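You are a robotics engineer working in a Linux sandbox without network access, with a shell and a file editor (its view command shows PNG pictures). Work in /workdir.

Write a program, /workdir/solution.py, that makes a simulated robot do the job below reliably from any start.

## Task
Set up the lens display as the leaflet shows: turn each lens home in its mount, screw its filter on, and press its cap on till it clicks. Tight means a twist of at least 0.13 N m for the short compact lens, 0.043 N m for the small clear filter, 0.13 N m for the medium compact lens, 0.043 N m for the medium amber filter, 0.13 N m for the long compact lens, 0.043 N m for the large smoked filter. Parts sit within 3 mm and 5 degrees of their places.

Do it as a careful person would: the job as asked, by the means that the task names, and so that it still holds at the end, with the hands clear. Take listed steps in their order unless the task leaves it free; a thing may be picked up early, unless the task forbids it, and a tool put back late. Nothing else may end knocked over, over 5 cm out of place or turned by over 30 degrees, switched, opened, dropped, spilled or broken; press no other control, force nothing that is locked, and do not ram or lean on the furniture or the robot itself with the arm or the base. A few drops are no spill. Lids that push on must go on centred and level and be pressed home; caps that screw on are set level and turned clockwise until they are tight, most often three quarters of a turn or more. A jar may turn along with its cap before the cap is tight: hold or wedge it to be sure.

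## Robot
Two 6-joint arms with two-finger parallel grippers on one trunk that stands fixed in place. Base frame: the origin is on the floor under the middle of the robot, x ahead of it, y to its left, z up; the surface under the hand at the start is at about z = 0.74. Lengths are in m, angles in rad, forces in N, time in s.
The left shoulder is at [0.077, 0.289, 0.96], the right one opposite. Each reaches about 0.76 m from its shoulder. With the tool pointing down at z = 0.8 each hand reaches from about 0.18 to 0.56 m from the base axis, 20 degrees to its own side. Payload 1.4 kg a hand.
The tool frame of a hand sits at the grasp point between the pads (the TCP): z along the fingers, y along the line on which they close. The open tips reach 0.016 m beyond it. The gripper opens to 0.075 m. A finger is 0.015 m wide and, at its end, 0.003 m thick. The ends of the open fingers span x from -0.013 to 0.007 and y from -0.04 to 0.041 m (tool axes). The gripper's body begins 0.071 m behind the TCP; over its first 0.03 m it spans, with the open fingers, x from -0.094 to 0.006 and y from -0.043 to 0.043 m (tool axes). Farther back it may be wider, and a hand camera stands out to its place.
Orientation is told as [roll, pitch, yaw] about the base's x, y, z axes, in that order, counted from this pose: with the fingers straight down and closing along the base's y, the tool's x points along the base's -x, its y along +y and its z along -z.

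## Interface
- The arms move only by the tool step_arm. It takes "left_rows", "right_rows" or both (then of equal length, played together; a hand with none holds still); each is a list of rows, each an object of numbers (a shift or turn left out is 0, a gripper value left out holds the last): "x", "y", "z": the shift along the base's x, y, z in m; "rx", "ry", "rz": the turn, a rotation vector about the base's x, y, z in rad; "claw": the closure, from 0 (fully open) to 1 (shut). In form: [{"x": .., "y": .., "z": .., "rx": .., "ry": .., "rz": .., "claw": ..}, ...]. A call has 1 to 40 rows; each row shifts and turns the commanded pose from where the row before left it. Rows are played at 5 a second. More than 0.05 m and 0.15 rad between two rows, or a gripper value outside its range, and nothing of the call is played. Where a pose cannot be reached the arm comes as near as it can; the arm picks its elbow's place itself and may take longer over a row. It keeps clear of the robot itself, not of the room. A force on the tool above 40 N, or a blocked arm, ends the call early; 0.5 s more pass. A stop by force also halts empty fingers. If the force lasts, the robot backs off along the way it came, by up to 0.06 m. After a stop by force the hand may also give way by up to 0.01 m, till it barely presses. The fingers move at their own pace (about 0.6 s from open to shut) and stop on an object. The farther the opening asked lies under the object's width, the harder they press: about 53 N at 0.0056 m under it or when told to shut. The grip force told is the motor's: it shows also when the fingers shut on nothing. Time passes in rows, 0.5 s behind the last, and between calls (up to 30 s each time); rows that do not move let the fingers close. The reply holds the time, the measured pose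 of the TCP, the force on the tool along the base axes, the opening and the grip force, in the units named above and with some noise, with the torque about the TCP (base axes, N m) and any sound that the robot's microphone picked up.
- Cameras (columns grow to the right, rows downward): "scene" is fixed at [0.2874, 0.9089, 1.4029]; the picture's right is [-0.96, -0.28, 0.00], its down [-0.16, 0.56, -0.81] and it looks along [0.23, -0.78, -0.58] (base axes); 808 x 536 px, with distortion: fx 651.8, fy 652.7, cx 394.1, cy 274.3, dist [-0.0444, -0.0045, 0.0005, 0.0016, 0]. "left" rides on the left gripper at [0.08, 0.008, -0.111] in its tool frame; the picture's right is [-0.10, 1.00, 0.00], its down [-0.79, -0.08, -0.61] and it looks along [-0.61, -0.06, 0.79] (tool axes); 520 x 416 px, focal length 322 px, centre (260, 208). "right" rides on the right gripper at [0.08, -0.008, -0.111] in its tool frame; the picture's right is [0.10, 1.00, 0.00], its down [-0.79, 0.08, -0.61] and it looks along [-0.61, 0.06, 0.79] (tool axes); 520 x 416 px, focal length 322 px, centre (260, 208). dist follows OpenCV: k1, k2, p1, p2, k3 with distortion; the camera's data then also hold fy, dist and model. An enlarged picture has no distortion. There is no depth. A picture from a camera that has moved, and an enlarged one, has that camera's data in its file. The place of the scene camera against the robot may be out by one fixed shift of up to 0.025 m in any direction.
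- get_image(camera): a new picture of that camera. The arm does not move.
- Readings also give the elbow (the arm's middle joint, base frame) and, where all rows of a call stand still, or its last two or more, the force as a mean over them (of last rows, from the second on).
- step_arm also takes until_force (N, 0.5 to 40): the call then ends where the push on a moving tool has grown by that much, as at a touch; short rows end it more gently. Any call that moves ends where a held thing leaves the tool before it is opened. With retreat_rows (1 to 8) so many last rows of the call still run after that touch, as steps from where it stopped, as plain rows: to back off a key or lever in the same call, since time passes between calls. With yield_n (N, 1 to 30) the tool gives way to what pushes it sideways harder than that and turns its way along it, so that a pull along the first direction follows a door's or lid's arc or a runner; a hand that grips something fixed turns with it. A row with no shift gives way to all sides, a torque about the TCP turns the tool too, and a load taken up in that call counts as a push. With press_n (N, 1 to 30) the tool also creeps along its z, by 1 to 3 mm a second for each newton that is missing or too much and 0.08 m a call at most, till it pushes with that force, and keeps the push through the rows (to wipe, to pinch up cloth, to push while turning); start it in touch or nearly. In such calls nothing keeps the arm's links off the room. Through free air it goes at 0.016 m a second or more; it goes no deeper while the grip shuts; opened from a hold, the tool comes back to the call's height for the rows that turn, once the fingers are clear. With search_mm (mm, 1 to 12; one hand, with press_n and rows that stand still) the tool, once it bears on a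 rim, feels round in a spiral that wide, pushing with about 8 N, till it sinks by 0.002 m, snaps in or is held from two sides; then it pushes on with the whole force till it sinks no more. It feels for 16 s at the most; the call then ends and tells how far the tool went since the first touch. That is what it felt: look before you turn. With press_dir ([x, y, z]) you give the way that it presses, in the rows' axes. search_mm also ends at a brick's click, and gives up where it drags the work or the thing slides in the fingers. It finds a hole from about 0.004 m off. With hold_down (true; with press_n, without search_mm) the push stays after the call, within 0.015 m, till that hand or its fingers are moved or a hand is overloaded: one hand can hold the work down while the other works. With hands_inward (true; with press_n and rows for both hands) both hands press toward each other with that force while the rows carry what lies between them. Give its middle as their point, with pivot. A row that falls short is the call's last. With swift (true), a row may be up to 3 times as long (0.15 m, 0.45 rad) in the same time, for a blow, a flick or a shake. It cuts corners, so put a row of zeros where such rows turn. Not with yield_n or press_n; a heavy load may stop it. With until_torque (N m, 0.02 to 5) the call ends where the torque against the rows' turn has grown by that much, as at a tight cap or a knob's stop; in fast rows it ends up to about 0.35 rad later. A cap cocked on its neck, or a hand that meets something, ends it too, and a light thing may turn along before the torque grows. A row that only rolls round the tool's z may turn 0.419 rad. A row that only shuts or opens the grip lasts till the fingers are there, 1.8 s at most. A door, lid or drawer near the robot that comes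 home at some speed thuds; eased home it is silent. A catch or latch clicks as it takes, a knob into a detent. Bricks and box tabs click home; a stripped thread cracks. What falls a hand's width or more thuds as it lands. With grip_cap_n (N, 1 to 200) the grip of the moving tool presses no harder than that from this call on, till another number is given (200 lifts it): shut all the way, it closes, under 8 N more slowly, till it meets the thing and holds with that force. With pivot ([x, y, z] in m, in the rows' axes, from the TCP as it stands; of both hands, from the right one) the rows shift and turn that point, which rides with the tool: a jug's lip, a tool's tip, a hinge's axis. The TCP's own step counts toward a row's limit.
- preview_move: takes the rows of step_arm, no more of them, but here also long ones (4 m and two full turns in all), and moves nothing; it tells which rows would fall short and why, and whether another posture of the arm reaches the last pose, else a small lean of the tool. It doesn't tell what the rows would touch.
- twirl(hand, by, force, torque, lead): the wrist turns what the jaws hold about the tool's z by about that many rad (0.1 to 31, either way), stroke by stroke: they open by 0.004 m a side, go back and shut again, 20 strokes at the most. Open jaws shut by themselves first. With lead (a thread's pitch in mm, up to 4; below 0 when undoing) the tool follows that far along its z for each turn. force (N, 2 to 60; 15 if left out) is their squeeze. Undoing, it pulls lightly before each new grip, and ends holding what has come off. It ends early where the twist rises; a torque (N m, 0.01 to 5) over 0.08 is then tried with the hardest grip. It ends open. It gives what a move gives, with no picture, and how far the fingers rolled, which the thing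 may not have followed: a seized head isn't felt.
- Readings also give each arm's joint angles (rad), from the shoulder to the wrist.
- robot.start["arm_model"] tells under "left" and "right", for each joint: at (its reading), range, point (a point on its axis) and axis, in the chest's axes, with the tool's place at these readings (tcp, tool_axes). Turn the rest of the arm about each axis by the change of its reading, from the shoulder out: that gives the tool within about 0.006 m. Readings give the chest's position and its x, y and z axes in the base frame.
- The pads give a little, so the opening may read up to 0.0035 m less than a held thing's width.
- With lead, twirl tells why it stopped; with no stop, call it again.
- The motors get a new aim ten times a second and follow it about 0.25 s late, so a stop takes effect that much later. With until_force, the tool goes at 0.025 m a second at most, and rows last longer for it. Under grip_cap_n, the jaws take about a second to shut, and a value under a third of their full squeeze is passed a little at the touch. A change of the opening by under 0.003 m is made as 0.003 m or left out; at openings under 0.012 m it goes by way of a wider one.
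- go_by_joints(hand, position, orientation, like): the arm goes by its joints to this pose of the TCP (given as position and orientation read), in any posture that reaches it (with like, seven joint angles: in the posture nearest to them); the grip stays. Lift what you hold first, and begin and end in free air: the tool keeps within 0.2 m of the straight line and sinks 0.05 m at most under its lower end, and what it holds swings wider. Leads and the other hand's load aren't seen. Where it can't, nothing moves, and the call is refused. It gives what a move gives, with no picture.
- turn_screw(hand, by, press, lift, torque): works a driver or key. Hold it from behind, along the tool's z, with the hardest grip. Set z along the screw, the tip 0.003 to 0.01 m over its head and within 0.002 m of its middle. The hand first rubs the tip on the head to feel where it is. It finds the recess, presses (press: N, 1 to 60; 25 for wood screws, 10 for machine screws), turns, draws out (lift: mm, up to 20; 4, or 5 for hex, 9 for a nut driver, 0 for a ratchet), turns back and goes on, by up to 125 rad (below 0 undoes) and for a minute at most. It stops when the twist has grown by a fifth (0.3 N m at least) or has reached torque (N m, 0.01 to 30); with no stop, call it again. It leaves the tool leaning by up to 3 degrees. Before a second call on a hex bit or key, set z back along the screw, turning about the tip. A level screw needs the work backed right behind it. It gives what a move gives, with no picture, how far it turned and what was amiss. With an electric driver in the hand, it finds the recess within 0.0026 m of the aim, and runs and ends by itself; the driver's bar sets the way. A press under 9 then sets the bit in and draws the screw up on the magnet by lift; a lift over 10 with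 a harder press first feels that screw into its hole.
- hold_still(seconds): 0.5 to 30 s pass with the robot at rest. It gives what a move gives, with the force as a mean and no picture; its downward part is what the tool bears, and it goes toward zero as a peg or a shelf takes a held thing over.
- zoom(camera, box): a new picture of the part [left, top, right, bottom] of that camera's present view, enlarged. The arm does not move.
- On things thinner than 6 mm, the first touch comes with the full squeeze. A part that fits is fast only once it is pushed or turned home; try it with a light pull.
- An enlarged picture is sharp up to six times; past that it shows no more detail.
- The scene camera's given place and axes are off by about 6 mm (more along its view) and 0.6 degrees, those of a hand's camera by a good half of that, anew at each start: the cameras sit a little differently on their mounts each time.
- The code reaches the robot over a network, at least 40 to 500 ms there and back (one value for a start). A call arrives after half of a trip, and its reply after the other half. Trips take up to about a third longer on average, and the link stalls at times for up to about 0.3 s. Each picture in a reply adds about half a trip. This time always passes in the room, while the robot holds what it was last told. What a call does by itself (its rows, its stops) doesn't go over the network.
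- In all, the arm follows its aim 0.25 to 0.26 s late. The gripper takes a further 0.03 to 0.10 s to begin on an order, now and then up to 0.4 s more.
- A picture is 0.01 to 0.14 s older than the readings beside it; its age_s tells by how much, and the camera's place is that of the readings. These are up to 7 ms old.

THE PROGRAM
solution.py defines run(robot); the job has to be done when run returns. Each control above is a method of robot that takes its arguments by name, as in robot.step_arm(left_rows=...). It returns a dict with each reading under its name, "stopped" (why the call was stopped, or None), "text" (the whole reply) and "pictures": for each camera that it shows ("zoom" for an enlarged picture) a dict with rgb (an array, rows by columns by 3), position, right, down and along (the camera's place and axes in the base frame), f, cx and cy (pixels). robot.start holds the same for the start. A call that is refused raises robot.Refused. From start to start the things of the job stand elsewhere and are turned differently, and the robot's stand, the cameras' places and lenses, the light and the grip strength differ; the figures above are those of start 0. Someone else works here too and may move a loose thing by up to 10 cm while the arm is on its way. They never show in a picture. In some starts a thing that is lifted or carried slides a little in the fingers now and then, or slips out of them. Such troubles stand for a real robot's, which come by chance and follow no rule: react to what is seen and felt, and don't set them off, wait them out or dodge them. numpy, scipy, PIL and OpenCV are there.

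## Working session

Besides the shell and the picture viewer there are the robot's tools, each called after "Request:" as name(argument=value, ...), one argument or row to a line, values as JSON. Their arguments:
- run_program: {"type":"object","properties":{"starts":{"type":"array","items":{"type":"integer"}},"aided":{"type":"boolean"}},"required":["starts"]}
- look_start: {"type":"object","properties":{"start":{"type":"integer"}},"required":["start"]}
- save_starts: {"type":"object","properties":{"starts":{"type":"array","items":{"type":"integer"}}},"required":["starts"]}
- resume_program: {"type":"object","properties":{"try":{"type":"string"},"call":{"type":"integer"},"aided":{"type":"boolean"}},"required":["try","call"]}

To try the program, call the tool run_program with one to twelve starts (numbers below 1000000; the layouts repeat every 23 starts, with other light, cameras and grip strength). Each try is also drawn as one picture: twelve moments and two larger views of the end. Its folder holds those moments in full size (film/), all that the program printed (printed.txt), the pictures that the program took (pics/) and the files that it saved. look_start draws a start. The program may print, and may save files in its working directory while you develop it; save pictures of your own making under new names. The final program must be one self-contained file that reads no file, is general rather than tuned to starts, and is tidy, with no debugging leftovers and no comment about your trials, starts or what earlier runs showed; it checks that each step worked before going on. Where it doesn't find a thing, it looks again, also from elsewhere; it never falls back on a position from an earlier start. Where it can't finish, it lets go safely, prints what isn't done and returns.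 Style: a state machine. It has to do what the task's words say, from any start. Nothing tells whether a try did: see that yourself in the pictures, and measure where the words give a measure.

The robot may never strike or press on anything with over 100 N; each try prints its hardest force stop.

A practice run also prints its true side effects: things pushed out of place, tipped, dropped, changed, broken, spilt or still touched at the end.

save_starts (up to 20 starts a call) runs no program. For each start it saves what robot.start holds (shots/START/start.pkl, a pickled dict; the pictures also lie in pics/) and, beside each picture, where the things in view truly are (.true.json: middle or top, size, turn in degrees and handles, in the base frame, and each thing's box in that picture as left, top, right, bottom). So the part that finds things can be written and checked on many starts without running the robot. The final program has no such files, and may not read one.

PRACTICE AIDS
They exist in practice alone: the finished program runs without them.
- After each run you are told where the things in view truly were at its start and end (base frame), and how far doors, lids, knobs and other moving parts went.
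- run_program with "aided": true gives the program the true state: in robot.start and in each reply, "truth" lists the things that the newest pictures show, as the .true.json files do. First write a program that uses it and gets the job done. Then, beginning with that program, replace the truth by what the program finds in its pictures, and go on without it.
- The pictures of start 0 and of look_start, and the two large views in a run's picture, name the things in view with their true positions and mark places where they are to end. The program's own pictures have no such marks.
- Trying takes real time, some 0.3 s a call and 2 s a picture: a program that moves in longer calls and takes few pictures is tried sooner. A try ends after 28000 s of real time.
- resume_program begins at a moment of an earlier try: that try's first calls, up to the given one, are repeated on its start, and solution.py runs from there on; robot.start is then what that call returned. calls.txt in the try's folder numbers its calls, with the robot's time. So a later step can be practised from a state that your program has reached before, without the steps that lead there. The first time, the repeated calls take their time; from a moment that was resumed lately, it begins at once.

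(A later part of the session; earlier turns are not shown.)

```bash
cd /workdir/src; wc -l p*.py; cat p1*.py; cat p3*.py
```

```text
  162 p1_geometry.py
  228 p2_vision.py
  234 p3_things.py
  168 p4_finders.py
  283 p5_arm.py
  188 p6_plans.py
  471 p7_job.py
 1734 total
"""Sets up the lens display: lenses into their mounts, filters screwed on, caps pressed on.

Every part is found with the hand cameras by laying a model of its edges over the pictures. The arms are soft
and their readings a little off, so each grasp and each insertion is corrected by a look from close by.
"""
import itertools
import math
from functools import cached_property

import cv2
import numpy as np
from scipy.optimize import least_squares
from scipy.spatial.transform import Rotation

# ---------------------------------------------------------------------------------------------------------------
# Geometry
# ---------------------------------------------------------------------------------------------------------------

TABLE = 0.74
X, Y, UP = np.eye(3)
DEG = math.pi / 180


def length(v):
    return np.linalg.norm(v, axis=-1)


def unit(v):
    v = np.asarray(v, float)
    return v / np.maximum(length(v), 1e-12)[..., None]


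def rot(v):
    """Rotation matrices from rotation vectors."""
    v = np.array(v, float)
    return Rotation.from_rotvec(v.reshape(-1, 3)).as_matrix().reshape(v.shape + (3,))


def turn(axis, angles):
    return rot(np.multiply.outer(angles, axis))


def rotvec(R):
    return Rotation.from_matrix(R.reshape(-1, 3, 3)).as_rotvec().reshape(R.shape[:-1])


def angle_between(a, b):
    return np.arctan2(length(np.cross(a, b)), (a * b).sum(-1))


def swing(a, b):
    """The rotation vector of the shortest turn from direction a to direction b."""
    normal = np.cross(a, b)
    return (unit(normal) if length(normal) > 1e-9 else X) * angle_between(a, b)


def spokes(count):
    angles = np.arange(count) * 2 * math.pi / count
    return np.stack([np.cos(angles), np.sin(angles), 0 * angles], 1)


def grid(*axes):
    """All combinations of the given values, one flat array for each axis."""
    return [a.ravel() for a in np.meshgrid(*axes, indexing="ij")]


class Pose:
    """A place and a set of axes, or arrays of them."""

    def __init__(self, p=(0, 0, 0), R=np.eye(3)):
        p, R = np.array(p, float), np.array(R, float)
        count = np.broadcast_shapes(p.shape[:-1], R.shape[:-2])
        self.p, self.R = np.broadcast_to(p, count + (3,)), np.broadcast_to(R, count + (3, 3))

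    def __matmul__(self, other):
        if isinstance(other, Pose):
            return Pose(self.p + (self.R @ other.p[..., None])[..., 0], self.R @ other.R)
        other = np.asarray(other, float)
        if other.ndim == 1:
            return self.p + self.R @ other
        return self.p[..., None, :] + other @ self.R.swapaxes(-1, -2)

    def __getitem__(self, index):
        return Pose(self.p[index], self.R[index])

    @property
    def axis(self):
        return self.R[..., 2]

    def inverse(self):
        back = self.R.swapaxes(-1, -2)
        return Pose(-(back @ self.p[..., None])[..., 0], back)

    def shifted(self, shift):
        return Pose(self.p + shift, self.R)

    def turned(self, vector, about=None):
        about = self.p if about is None else about
        return Pose(about, rot(vector)) @ self.shifted(-about)

    def gap_to(self, other):
        """The shift and the rotation vector that lead from this pose to the other."""
        return np.concatenate([other.p - self.p, rotvec(other.R @ self.R.swapaxes(-1, -2))], -1)

    def moved(self, step):
        return Pose(self.p + step[..., :3], rot(step[..., 3:]) @ self.R)


def pointing(p, axis):
    return Pose(p, rot(swing(UP, axis)))


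# ---------------------------------------------------------------------------------------------------------------
# Arm kinematics
# ---------------------------------------------------------------------------------------------------------------

SIDE = {"left": -1.0, "right": 1.0}
SHOULDER = {hand: np.array([0.06, -0.3 * side, 0.96]) for hand, side in SIDE.items()}
FINGERS_DOWN = np.diag([-1.0, 1.0, -1.0])
HIP, UPPER_ARM, FOREARM, WRIST, ELBOW_ZERO = 0.02, 0.264, 0.25224, 0.0739, 0.2402
WRIST_TO_TCP = np.array([0.044, 0, 0.1664])
JOINT_LOW = np.array([-2.583, -1.535, ELBOW_ZERO, -1.535, 0.035, -2.059])
JOINT_HIGH = np.array([3.019, 2.059, 3.054, 1.535, 3.106, 2.059])


def tool_axes(heading, lean):
    """Axes of a tool whose fingers lean from straight down towards the heading."""
    return turn(UP, heading) @ turn(Y, -np.asarray(lean)) @ FINGERS_DOWN


def forward(hand, q):
    side = SIDE[hand]
    heading, upper, fore, wrist = side * q[..., 0], q[..., 1], q[..., 1:3].sum(-1) - ELBOW_ZERO, q[..., 1:4].sum(-1)
    out = HIP + UPPER_ARM * np.sin(upper) + FOREARM * np.sin(fore) + WRIST * np.sin(wrist)
    rise = UPPER_ARM * np.cos(upper) + FOREARM * np.cos(fore) + WRIST * np.cos(wrist)
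    R = (turn(UP, heading) @ turn(Y, wrist - math.pi) @ turn(X, side * (math.pi / 2 - q[..., 4]))
         @ FINGERS_DOWN @ turn(UP, side * q[..., 5]))
    centre = np.stack([out * np.cos(heading), out * np.sin(heading), rise], -1)
    return Pose(SHOULDER[hand] + centre + R @ WRIST_TO_TCP, R)


def inverse(hand, pose):
    """Joint angles for the poses. Out of reach, the elbow's angle comes out beyond its straight position."""
    side = SIDE[hand]
    centre = pose.p - pose.R @ WRIST_TO_TCP - SHOULDER[hand]
    heading = np.arctan2(centre[..., 1], centre[..., 0])
    local = turn(UP, -heading) @ pose.R
    sway = np.arcsin(np.clip(local[..., 1, 2], -1, 1))
    wrist = np.arctan2(local[..., 0, 2], local[..., 2, 2]) % (2 * math.pi)
    roll = (turn(Y, wrist - math.pi) @ turn(X, sway) @ FINGERS_DOWN).swapaxes(-1, -2) @ local
    out, rise = length(centre[..., :2]) - HIP - WRIST * np.sin(wrist), centre[..., 2] - WRIST * np.cos(wrist)
    cosine = (out ** 2 + rise ** 2 - UPPER_ARM ** 2 - FOREARM ** 2) / (2 * UPPER_ARM * FOREARM)
    bend = np.arccos(np.clip(cosine, -1, 1))
    upper = np.arctan2(out, rise) - np.arctan2(FOREARM * np.sin(bend), UPPER_ARM + FOREARM * np.cos(bend))
    elbow = bend + ELBOW_ZERO - np.maximum(cosine - 1, 0)
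    return np.stack([side * heading, upper, elbow, wrist - upper - elbow, math.pi / 2 - side * sway,
                     side * np.arctan2(roll[..., 1, 0], roll[..., 0, 0])], -1)


def jacobian(hand, q):
    q = np.asarray(q)[..., None, :]
    return forward(hand, q).gap_to(forward(hand, q + 1e-5 * np.eye(6))).swapaxes(-1, -2) / 1e-5


# ---------------------------------------------------------------------------------------------------------------
# The things of the job
# ---------------------------------------------------------------------------------------------------------------

def cylinder_distance(points, radius, low, high):
    out = length(points[..., :2]) - radius
    over = np.abs(points[..., 2] - (low + high) / 2) - (high - low) / 2
    return np.hypot(np.maximum(out, 0), np.maximum(over, 0)) + np.minimum(np.maximum(out, over), 0)


class Part:
    """A round part. Its origin is the middle of its front face and its z points out of that face."""
    is_round = True

    def __init__(self, name, radius, height, weight, cylinders):
        self.name, self.radius, self.height, self.weight, self.cylinders = name, radius, height, weight, cylinders
        self.pose = None
        self.base = self.rider = None
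        self.seated = self.done = False

    @property
    def middle(self):
        return self.pose @ (UP * -self.height / 2)

    def distance(self, points):
        return cylinder_distance((points - self.pose.p) @ self.pose.R, self.radius, -self.height, 0)

    def riders(self):
        """The parts that sit on this one."""
        return [self.rider, *self.rider.riders()] if self.rider and self.rider.seated else []

    def hull(self):
        """Points on the rims of the part, in its own frame."""
        (barrel, shoulder, _), (foot, _, _) = self.cylinders[-2:]
        return np.concatenate([spokes(10) * r + UP * z for r, z in ((self.radius, 0), (barrel, shoulder), (foot, -self.height))])

    def resting_height(self, axis):
        """Height of the origin when the part stands on the table with its axis this way."""
        return TABLE + max(r * length(axis[:2]) - z * axis[2] for r, low, high in self.cylinders for z in (low, high))

    def grip(self, heading, lean, depth):
        """Tool poses in the part's frame; the pads meet its axis `depth` behind the front face."""
        R, (pad, raised) = tool_axes(heading, lean), self.pad(np.asarray(lean))
        return Pose(np.multiply.outer(raised - depth, UP) - (R @ pad[..., None])[..., 0], R)


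class Lens(Part):
    BAND = (-0.007, -0.00175)
    entry, most_turn, twist = 0.006, 200 * DEG, 0.17

    def __init__(self, name, radius, height, colour):
        knurl, rear = -(height - 0.006) / 2, 0.0078 - height
        self.barrel = [(radius - 0.0011, self.BAND[1], 0), (radius - 0.0002, *self.BAND),
                       (radius, knurl, self.BAND[0]), (radius - 0.0007, rear, knurl)]
        super().__init__(name, radius, height, 25 * height, self.barrel + [(0.017, -height, rear)])
        self.colour, self.bite = colour, min(height / 3, 0.02)

    def edges(self, eye):
        radius = self.radius - 0.0002
        band = [circle(radius, z, UP * up, self.colour).where(facing(eye, radius, z) > 0.12)
                for z, up in zip(self.BAND, (1, -1))]
        rings, top = [], 0
        for disc in self.riders():
            rings += [(r, low + top + disc.ring, high + top + disc.ring) for r, low, high in disc.cylinders[:1]]
            top += disc.ring
        outline = silhouette(self.cylinders + rings, eye)
        mirrors_table = length(eye) < 0.2 and unit(eye)[2] > 0.7
        lowest = self.BAND[0] - 0.001 if mirrors_table else -self.height
        return band + [outline.where((length(outline.points[:, :2]) > 0.02) & (outline.points[:, 2] > lowest))]

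    def pad(self, lean):
        """The point of the pads that meets the axis, and how far it lies above the depth of the grip."""
        return np.array([-0.002, 0, 0.005]), 0 * lean

    def seat(self):
        """Where the lens belongs, on its rail."""
        return self.base.mount(self.colour).shifted(UP * self.height)

    def matches(self, fit):
        return fit.share() > 0.5 and fit.count() > 45 and fit.count(self.colour) >= 0.4 * fit.sought.get(self.colour, 0) - 4


class Disc(Part):
    """A filter or a cap: a thin ring to grip, with a thread or a plug under it."""

    def __init__(self, name, radius, ring, plug, bevel):
        super().__init__(name, radius, ring + plug, 0.1, [(radius, -ring, -bevel), (radius - 0.002, -ring - plug, -ring)])
        self.ring, self.entry, self.bite = ring, plug, 0.0055

    def edges(self, eye):
        return [silhouette(self.cylinders[:1], eye)]

    def pad(self, lean):
        x = -0.002 + 0.005 * np.minimum(lean / (35 * DEG), 1)
        return np.multiply.outer(x, X) + UP * Fingers.TIP, (0.0065 - x) * np.sin(lean)

    def seat(self):
        return Pose(self.base.pose.p + UP * self.ring)

    def matches(self, fit):
        return fit.share() > 0.45 and fit.count() > 22


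class Filter(Disc):
    most_turn, twist = 1250 * DEG, 0.1

    def __init__(self, name, radius, glass):
        super().__init__(name, radius, 0.007, 0.0025, 0)
        self.glass = glass
        self.bores = [(radius - 0.0017, 0), (radius - 0.0036, -0.0034), (radius - 0.0036, -self.height)]

    def edges(self, eye):
        """The outline and, where light comes through the glass, the edge of that bright window."""
        edges = super().edges(eye)
        if self.glass != "smoked" and not self.seated and eye[2] > 0.01:
            for radius, z in self.bores:
                rim = circle(radius, z, -SPOKES, "amber" if self.glass == "amber" else "light")
                open_view = [length((eye + (rim.points - eye) * (level - eye[2]) / (z - eye[2]))[:, :2]) < bore
                             for bore, level in self.bores if level != z]
                edges.append(rim.where(np.all(open_view, 0)))
        return edges


class Cap(Disc):
    def __init__(self, name, radius):
        super().__init__(name, radius, 0.006, 0.003, 0.0009)


class Rail:
    """Three mounts in a row. The origin is on the table under the middle one and x runs along the row."""
    name = "lens display rail"
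    SPACING, DECK, RING, COLLAR, COLLAR_TOP, BORE = 0.0929, 0.018, 0.0291, 0.0241, 0.024, 0.0182
    HALF_SIZE = np.array([0.145, 0.056, 0.024])
    cylinders, is_round = (), False

    def __init__(self):
        self.pose, self.colours = None, ()

    def centre(self, colour):
        return X * self.SPACING * (self.colours.index(colour) - 1)

    def mount(self, colour):
        return Pose(self.pose @ (self.centre(colour) + UP * self.DECK))

    def edges(self, eye):
        edges = []
        for colour in self.colours:
            centre = self.centre(colour)
            ring = circle(self.RING, self.DECK, -SPOKES, colour, centre)
            open_view = ~meets(eye, ring.points, Pose(centre), [(self.COLLAR + 0.0015, self.DECK, self.COLLAR_TOP)])
            near = facing(eye, self.COLLAR, self.COLLAR_TOP, centre) > 0
            edges += [ring.where(open_view),
                      circle(self.COLLAR, self.COLLAR_TOP, SPOKES, colour, centre).where(open_view),
                      circle(self.BORE, self.COLLAR_TOP, SPOKES, "light", centre).where(near)]
        return edges

    def distance(self, points):
        beyond = np.abs((points - self.pose.p) @ self.pose.R) - self.HALF_SIZE
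        return length(np.maximum(beyond, 0)) + np.minimum(beyond.max(-1), 0)

    def matches(self, fit):
        return fit.share() > 0.45 and max(fit.count(colour) for colour in self.colours) > 20


def make_things():
    """The rail, and the parts in the leaflet's order."""
    rail = Rail()
    lenses = [Lens("short lens", 0.025, 0.040, "yellow"), Lens("medium lens", 0.027, 0.054, "green"),
              Lens("long lens", 0.029, 0.078, "blue")]
    filters = [Filter("clear filter", 0.0205, "clear"), Filter("amber filter", 0.024, "amber"),
               Filter("smoked filter", 0.027, "smoked")]
    caps = [Cap("small cap", 0.0209), Cap("medium cap", 0.0244), Cap("large cap", 0.0274)]
    for lens, glass, cap in zip(lenses, filters, caps):
        lens.base, glass.base, cap.base = rail, lens, glass
        lens.rider, glass.rider = glass, cap
    return rail, lenses + filters + caps


class Table:
    @staticmethod
    def distance(points):
        return points[..., 2] - TABLE


class Leaflet:
    """The leaning wall that stands for the leaflet at the back of the table."""

    @staticmethod
    def distance(points):
        return np.maximum(0.65 + 0.4 * (points[..., 2] - TABLE) - points[..., 0], np.abs(points[..., 1] - 0.15) - 0.25)


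class Fingers:
    """The gripper in its tool frame at a given opening."""
    TIP, is_round = 0.016, False
    FRONT = np.array([[0.0065, 0.0032, 0.014], [0.0065, 0.0043, 0.008], [0.0065, 0.0057, 0], [0.0065, 0.0073, -0.008],
                      [0.0065, 0.0093, -0.016], [0.0065, 0.0154, -0.03], [0.0065, 0.0227, -0.045],
                      [0.0065, 0.034, -0.066]])
    BACK = np.array([[-0.0065, 0, 0.0135], [-0.0188, 0.0001, 0], [-0.0325, 0.0011, -0.015], [-0.0459, 0.002, -0.03],
                     [-0.078, 0.003, -0.066]])
    END = np.array([[-0.004, 0.0003, TIP], [0.004, 0.0003, TIP], [0.0065, 0.001, TIP], [0.0065, 0.002, TIP]])

    def __init__(self, gap):
        self.gap = gap

    def placed(self, points, side):
        return (points + Y * self.gap / 2) * [1, side, 1]

    def edges(self, eye):
        edges = []
        for side in (-1, 1):
            for corners, count, rise in ((self.FRONT[:6], 40, Y * side), (self.BACK[:4], 30, -Y * side),
                                         (self.END[:2], 8, -Y * side), (self.END[2:], 6, UP)):
                along = np.concatenate([[0], np.cumsum(length(np.diff(corners, axis=0)))])
                points = np.stack([np.interp(np.linspace(0, along[-1], count), along, c) for c in corners.T], 1)
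                points = self.placed(points, side)
                edges.append(Edges(points, unit(np.gradient(points, axis=0)), rise, "light"))
        return edges

    def screens(self, margin):
        """Convex point sets that cover the gripper as its camera sees it."""
        tip = np.concatenate([self.END, self.FRONT[:5], self.BACK[:3], self.FRONT[4:5] * [1, 0, 1]])
        root = np.concatenate([self.FRONT[4:], self.BACK[2:], self.FRONT[4:] * [1, 0, 1]])
        body = np.stack(grid([-0.094, 0.008], [-0.06, 0.06], [-0.085, -0.062]), 1)
        pad = np.concatenate([np.eye(3), -np.eye(3)])[:, None] * margin
        return [(points + pad).reshape(-1, 3)
                for points in [body] + [self.placed(piece, side) for piece in (tip, root) for side in (-1, 1)]]

    def points(self):
        """Points on the fingers' edges."""
        corners = np.concatenate([self.END[[0, 3]], self.FRONT[[2, 4, 5, 6, 7]], self.BACK[1:]])
        return np.concatenate([self.placed(corners, side) for side in (-1, 1)])
```

```bash
cd /workdir/src; cat p5*.py
```

```text
# ---------------------------------------------------------------------------------------------------------------
# One arm: its corrected readings, its camera and its moves
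# ---------------------------------------------------------------------------------------------------------------

class Trouble(Exception):
    """A step did not work; the message says how."""


OPEN = 0.075
STIFFNESS = np.array([80, 80, 80, 10, 10, 10.0])
BACKLASH = np.array([0.17, 0.55, 0.25, 0.3, 0.25, 0.3]) * DEG
LIFT = np.array([0, -1, 0.25, 0.75, 0, 0])
BODY = np.concatenate([
    np.stack(grid([-0.088, -0.044, 0], [-0.04, 0, 0.04], [-0.077, -0.098], [0.007]), 1),
    [[0.08, 0, -0.111, 0.022], [0.045, 0, -0.125, 0.014], [0.01, 0, -0.135, 0.014],
     [-0.044, 0, -0.125, 0.036], [-0.044, 0, -0.17, 0.04]]])


def eased(count):
    """Fractions of a move that starts and ends gently."""
    return 0.5 - 0.5 * np.cos(np.arange(1, count + 1) * math.pi / count)


def wrench(force=(0, 0, 0), torque=(0, 0, 0)):
    return np.concatenate([force, torque]).astype(float)


def wrist_sag(q):
    return np.multiply.outer(0.02 * np.sin(q[..., 1:4].sum(-1)), np.eye(6)[3])


class Arm:
    """Joint angles `q` are as the motors read them; poses are corrected by the calibration."""

    def __init__(self, robot, hand):
        self.robot, self.hand = robot, hand
        self.offsets, self.shift = np.zeros(6), np.zeros(3)
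        self.held = self.hold = None
        self.note(robot.start)
        self.aim, self.load = self.q, wrench()
        picture = robot.start["pictures"][hand]
        self.given_mount = self.mount = forward(hand, self.q).inverse() @ camera_of(picture)
        self.white = white_of(picture["rgb"])
        self.lens = View(picture, Pose(), self.white)

    # Readings

    def note(self, reply):
        self.reply = reply
        roll, pitch, yaw = reply[self.hand + "_orientation"]
        axes = turn(UP, yaw) @ turn(Y, pitch) @ turn(X, roll) @ FINGERS_DOWN
        self.q = inverse(self.hand, Pose(reply[self.hand + "_position"], axes))
        self.gap = reply[self.hand + "_finger_gap"]

    def pose_at(self, q):
        return forward(self.hand, q + self.offsets + wrist_sag(q)).shifted(self.shift)

    def joints(self, pose):
        q = inverse(self.hand, pose.shifted(-self.shift))
        return q - self.offsets - wrist_sag(q)

    @property
    def pose(self):
        return self.pose_at(self.q)

    def heading_to(self, point):
        return math.atan2(*(point - SHOULDER[self.hand])[1::-1])

    def room(self, q):
        """How far the nearest joint is from its stop; a nearly straight elbow counts as at its stop."""
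        return np.minimum(q - JOINT_LOW - np.eye(6)[2] * 0.12, JOINT_HIGH - q).min(-1)

    # Pictures

    def view_of(self, picture, gap):
        tool = self.pose_at(inverse(self.hand, camera_of(picture) @ self.given_mount.inverse()))
        return View(picture, tool @ self.mount, self.white, [tool @ s for s in Fingers(gap).screens(0.0012)])

    def picture(self, box=None):
        if box is None:
            picture = self.robot.get_image(camera=self.hand)["pictures"][self.hand]
        else:
            picture = self.robot.zoom(camera=self.hand, box=box)["pictures"]["zoom"]
        self.q = inverse(self.hand, camera_of(picture) @ self.given_mount.inverse())
        return picture

    def look(self, points=None, margin=0.0):
        """A view, enlarged round the points if there are any."""
        box = None
        if points is not None:
            box = box_round(self.lens, (self.pose @ self.mount).inverse() @ points, margin)
        return self.view_of(self.picture(box), self.gap)

    # Commands

    def sync(self):
        """Makes the commanded pose the measured one."""
        self.aim, self.load = self.q, wrench()
        pose = forward(self.hand, self.q)
        angles = Rotation.from_matrix(pose.R @ FINGERS_DOWN).as_euler("xyz")
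        self.note(self.robot.go_by_joints(hand=self.hand, position=pose.p.tolist(), orientation=angles.tolist()))

    def send(self, aims, gap=None, **options):
        """Plays joint aims as rows. Gives the reason if the robot stopped early."""
        poses = forward(self.hand, np.array([self.aim, *aims]))
        rows = []
        for step in poses[:-1].gap_to(poses[1:]):
            count = int(max(length(step[:3]) / 0.049, length(step[3:]) / 0.149)) + 1
            rows += [dict(zip(("x", "y", "z", "rx", "ry", "rz"), (step / count).tolist())) for _ in range(count)]
        if gap is not None:
            rows[0]["claw"] = float(np.clip(1 - gap / OPEN, 0, 1))
        for first in range(0, len(rows), 40):
            self.note(self.robot.step_arm(**{self.hand + "_rows": rows[first:first + 40]}, **options))
            if self.reply["stopped"]:
                self.aim, self.load = self.q, wrench()
                return self.reply["stopped"]
        self.aim = np.array(aims[-1])
        return None

    def give(self, q, load):
        """How far the soft joints must be led to exert this wrench."""
        return (jacobian(self.hand, q).swapaxes(-1, -2) @ load[..., None])[..., 0] / STIFFNESS

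    def play(self, path, load=None, **options):
        """Follows joint angles, leading each joint by its backlash and by what the load needs."""
        load = wrench() if load is None else load
        if self.held is not None and not self.held.seated:
            load = load + wrench(UP * self.held.weight)
        side = np.clip((self.aim - self.q - self.give(self.q, self.load)) / BACKLASH, -1, 1)
        ramp = np.minimum(np.arange(1, len(path) + 1) / min(3, len(path)), 1)[:, None]
        aims = path + self.give(path, self.load + (load - self.load) * ramp)
        for aim, step in zip(aims, np.diff([self.q, *path], axis=0)):
            side = np.clip(side + step / 0.002, -1, 1)
            aim += BACKLASH * side
        self.load = load
        return self.send(aims, **options)

    def follow(self, poses, load=None, **options):
        path = self.joints(poses)
        if self.room(path).min() < min(self.room(self.q), 0) - 0.04:
            raise Trouble(f"the way is beyond the {self.hand} arm's reach")
        return self.play(path, load, **options)

    def line(self, goal, pace=0.015, load=None, **options):
        """A straight move of about `pace` metres a row."""
        start = self.pose
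        step = start.gap_to(goal)
        count = int(max(length(step[:3]) / pace, length(step[3:]) / 0.07)) + 1
        return self.follow(start.moved(eased(count)[:, None] * step), load, **options)

    def nudge(self, goal, point):
        """One correction towards the goal that leaves alone the joints whose move would hardly matter."""
        lead, steady = self.aim - self.q, self.give(self.q, self.load)
        error = (self.pose @ Pose(point)).gap_to(goal @ Pose(point))
        error[2] *= 0.7 if error[2] < -0.003 else 1
        weights = np.array([1, 1, 0.7, 0.05, 0.05, 0.02])
        damping = np.array([0.12, 0.08, 0.05, 0.015, 0.015, 0.02]) * (1 if length(error[:3]) < 0.0025 else 0.1)
        J = jacobian(self.hand, self.q)
        J[:3] += np.cross(J[3:].T, self.pose.R @ point).T
        J *= weights[:, None]
        step = np.linalg.solve(J.T @ J + np.diag(damping ** 2), J.T @ (error * weights))
        step *= np.abs(step) * length(J.T) > 0.00025
        way = np.sign(step)
        lead = np.where(way != 0, steady + way * np.maximum(way * (lead - steady), BACKLASH), lead)
        count = int(length(error[:3]) / 0.004) + 1
        return self.send([self.q + lead + step * (k + 1) / count for k in range(count)])

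    def settle(self, goal, across, height, point=np.zeros(3)):
        """Corrects till this point of the tool is where the goal has it; tells how far off it remains."""
        for _ in range(8):
            error = goal @ point - self.pose @ point
            if length(error[:2]) < across and abs(error[2]) < height:
                break
            if self.nudge(goal, point):
                raise Trouble("the hand met something")
        return length(goal @ point - self.pose @ point)

    def lower(self, goal, push):
        """Goes down to the goal and on till something bears the hand, and pushes on that."""
        self.line(goal, pace=0.003)
        for load in (wrench(), wrench(UP * -push)):
            for _ in range(6):
                height = self.pose.p[2]
                self.follow(goal.shifted(np.outer(height - goal.p[2] - np.array([0.0015, 0.003]), UP)), load)
                if height - self.pose.p[2] < 0.0012:
                    break

    def press(self, load, rows=2, at=None):
        """Exerts a wrench where the hand is, or at the given pose."""
        q = self.q if at is None else self.joints(at)
        before, self.load = self.load, load
        return self.send([q + self.give(q, before + (load - before) * (k + 1) / rows) for k in range(rows)])

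    def placing(self, target):
        """The tool pose, nearest to the present one, that gives the held part the target's place and axis."""
        now = self.pose @ self.hold
        return Pose(target.p, rot(swing(now.axis, target.axis)) @ now.R) @ self.hold.inverse()

    def set_gap(self, gap, squeeze=None):
        options = {} if squeeze is None else {"grip_cap_n": squeeze}
        self.send([self.aim], gap, **options)

    # Keeping clear

    def clearances(self, tools, gap, obstacles, carried=None):
        """Least distances of the fingers and of the rest of the hand from each obstacle."""
        thin = Fingers(gap).points() if carried is None else np.concatenate([Fingers(gap).points(), carried])
        fingers, body = tools @ thin, tools @ BODY[:, :3]
        return (np.stack([thing.distance(fingers).min(-1) for thing in obstacles], -1),
                np.stack([(thing.distance(body) - BODY[:, 3]).min(-1) for thing in obstacles], -1))

    def travel(self, goal, obstacles, gap=None):
        """Goes to a pose by the joints, in as flat an arch as clears the obstacles."""
        end = self.joints(goal)
        if self.room(end) < -0.04:
            raise Trouble(f"a place is beyond the {self.hand} arm's reach")
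        s = np.linspace(0, 1, 41)[:, None]
        arch = np.sin(np.minimum(np.minimum(s, 1 - s) / 0.35, 1) * math.pi / 2)
        lifts = np.array([0, 0.05, 0.1, 0.16, 0.24, 0.34, 0.46, 0.6])
        paths = self.q + s * (end - self.q) + lifts[:, None, None] * arch * LIFT
        paths[..., 3] = np.minimum(paths[..., 3], max(JOINT_HIGH[3] - 0.05, self.q[3], end[3]))
        tools = self.pose_at(paths)
        carried = None if self.held is None else self.hold @ self.held.hull()
        clear = np.minimum(*self.clearances(tools, max(self.gap, gap or 0), obstacles, carried))
        from_start, from_end = (length(tools.p[0] - tools.p[0, k])[:, None] for k in (0, -1))
        wanted = np.minimum(0.035, np.minimum(clear[0, 0] + 0.25 * from_start, clear[0, -1] + 0.25 * from_end))
        best = (np.maximum(wanted - 0.003 - clear, 0).max((1, 2)) + 0.01 * lifts).argmin()
        steps = tools[best, :-1].gap_to(tools[best, 1:])
        time = np.cumsum([0, *np.maximum(length(steps[:, :3]) / 0.028, length(steps[:, 3:]) / 0.085)])
        moments = eased(int(time[-1]) + 2) * time[-1]
        if self.play(np.stack([np.interp(moments, time, q) for q in paths[best].T], 1), gap=gap):
            raise Trouble(f"the {self.hand} arm was stopped on its way ({self.reply['stopped']})")


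def box_round(view, points, margin):
    """A box of the picture's shape round the pixels of the points, with a margin in metres."""
    uv = view.project(points)
    low, high = uv.min(0), uv.max(0)
    size = high - low + 2 * margin * view.scale(points.mean(0))
    size = view.size * np.clip((size / view.size).max(), 1 / 6, 1)
    corner = np.clip((low + high - size) / 2, 0, view.size - size)
    return [int(round(value)) for value in (*corner, *(corner + size))]


def calibrate_camera(arm, pictures):
    """Finds where the camera sits, from pictures of the open fingers."""
    fingers = Fingers(OPEN)
    views = [View(picture, arm.given_mount, arm.white) for picture in pictures]
    guesses = [slide(view, fingers, Pose(arm.given_mount.axis * depth), 0.008)[1]
               for view in views for depth in (-0.008, 0, 0.008)]
    spread = (0.005, 0.005, 0.005, 0.002, 0.002, 0.002)
    fit = max((fit_pose(views, fingers, guess, (0.002, 0.001, 0.0006), spread, prior=Pose()) for guess in guesses),
              key=Fit.count)
    if fit.share() < 0.5:
        raise Trouble(f"the {arm.hand} camera does not show the fingers")
    arm.mount = fit.pose.inverse() @ arm.given_mount


def calibrate_joints(arms, rail, sights):
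    """Finds the offsets of the arms' readings, and the rail's place, from sights of the rail in many postures.

    A sight is an arm, its joint readings, the rail's pose in its tool frame and that pose's covariance.
    """
    spread = np.array([*np.array([0.8, 0.6, 0.6, 2, 1.3, 2.2]) * DEG, 0.01, 0.01, 0.01, 0.005, 0.005, 0.005])
    mounts, guess = [arm.mount for arm in arms], rail.pose
    weights = [np.linalg.cholesky(np.linalg.inv(covariance)).T for *_, covariance in sights]

    def errors(x):
        rail.pose = Pose([guess.p[0] + x[-3], guess.p[1] + x[-2], TABLE], turn(UP, x[-1]) @ guess.R)
        parts = []
        for arm, mount, own in zip(arms, mounts, x[:-3].reshape(-1, 12)):
            arm.offsets, arm.shift, arm.mount = own[:6], own[6:9], Pose(R=rot(own[9:])) @ mount
            parts.append(own / spread)
            mine = [(sight, weight) for sight, weight in zip(sights, weights) if sight[0] is arm]
            for (_, q, seen, _), weight in mine:
                tool = arm.pose_at(q)
                parts.append(weight @ (tool @ Pose(R=rot(own[9:])) @ seen).gap_to(rail.pose))
                parts.append((tool.p - forward(arm.hand, q).p) / (0.008 * math.sqrt(len(mine))))
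        return np.concatenate(parts)

    errors(least_squares(errors, np.zeros(12 * len(arms) + 3), loss="soft_l1", f_scale=2, x_scale=0.01).x)
```

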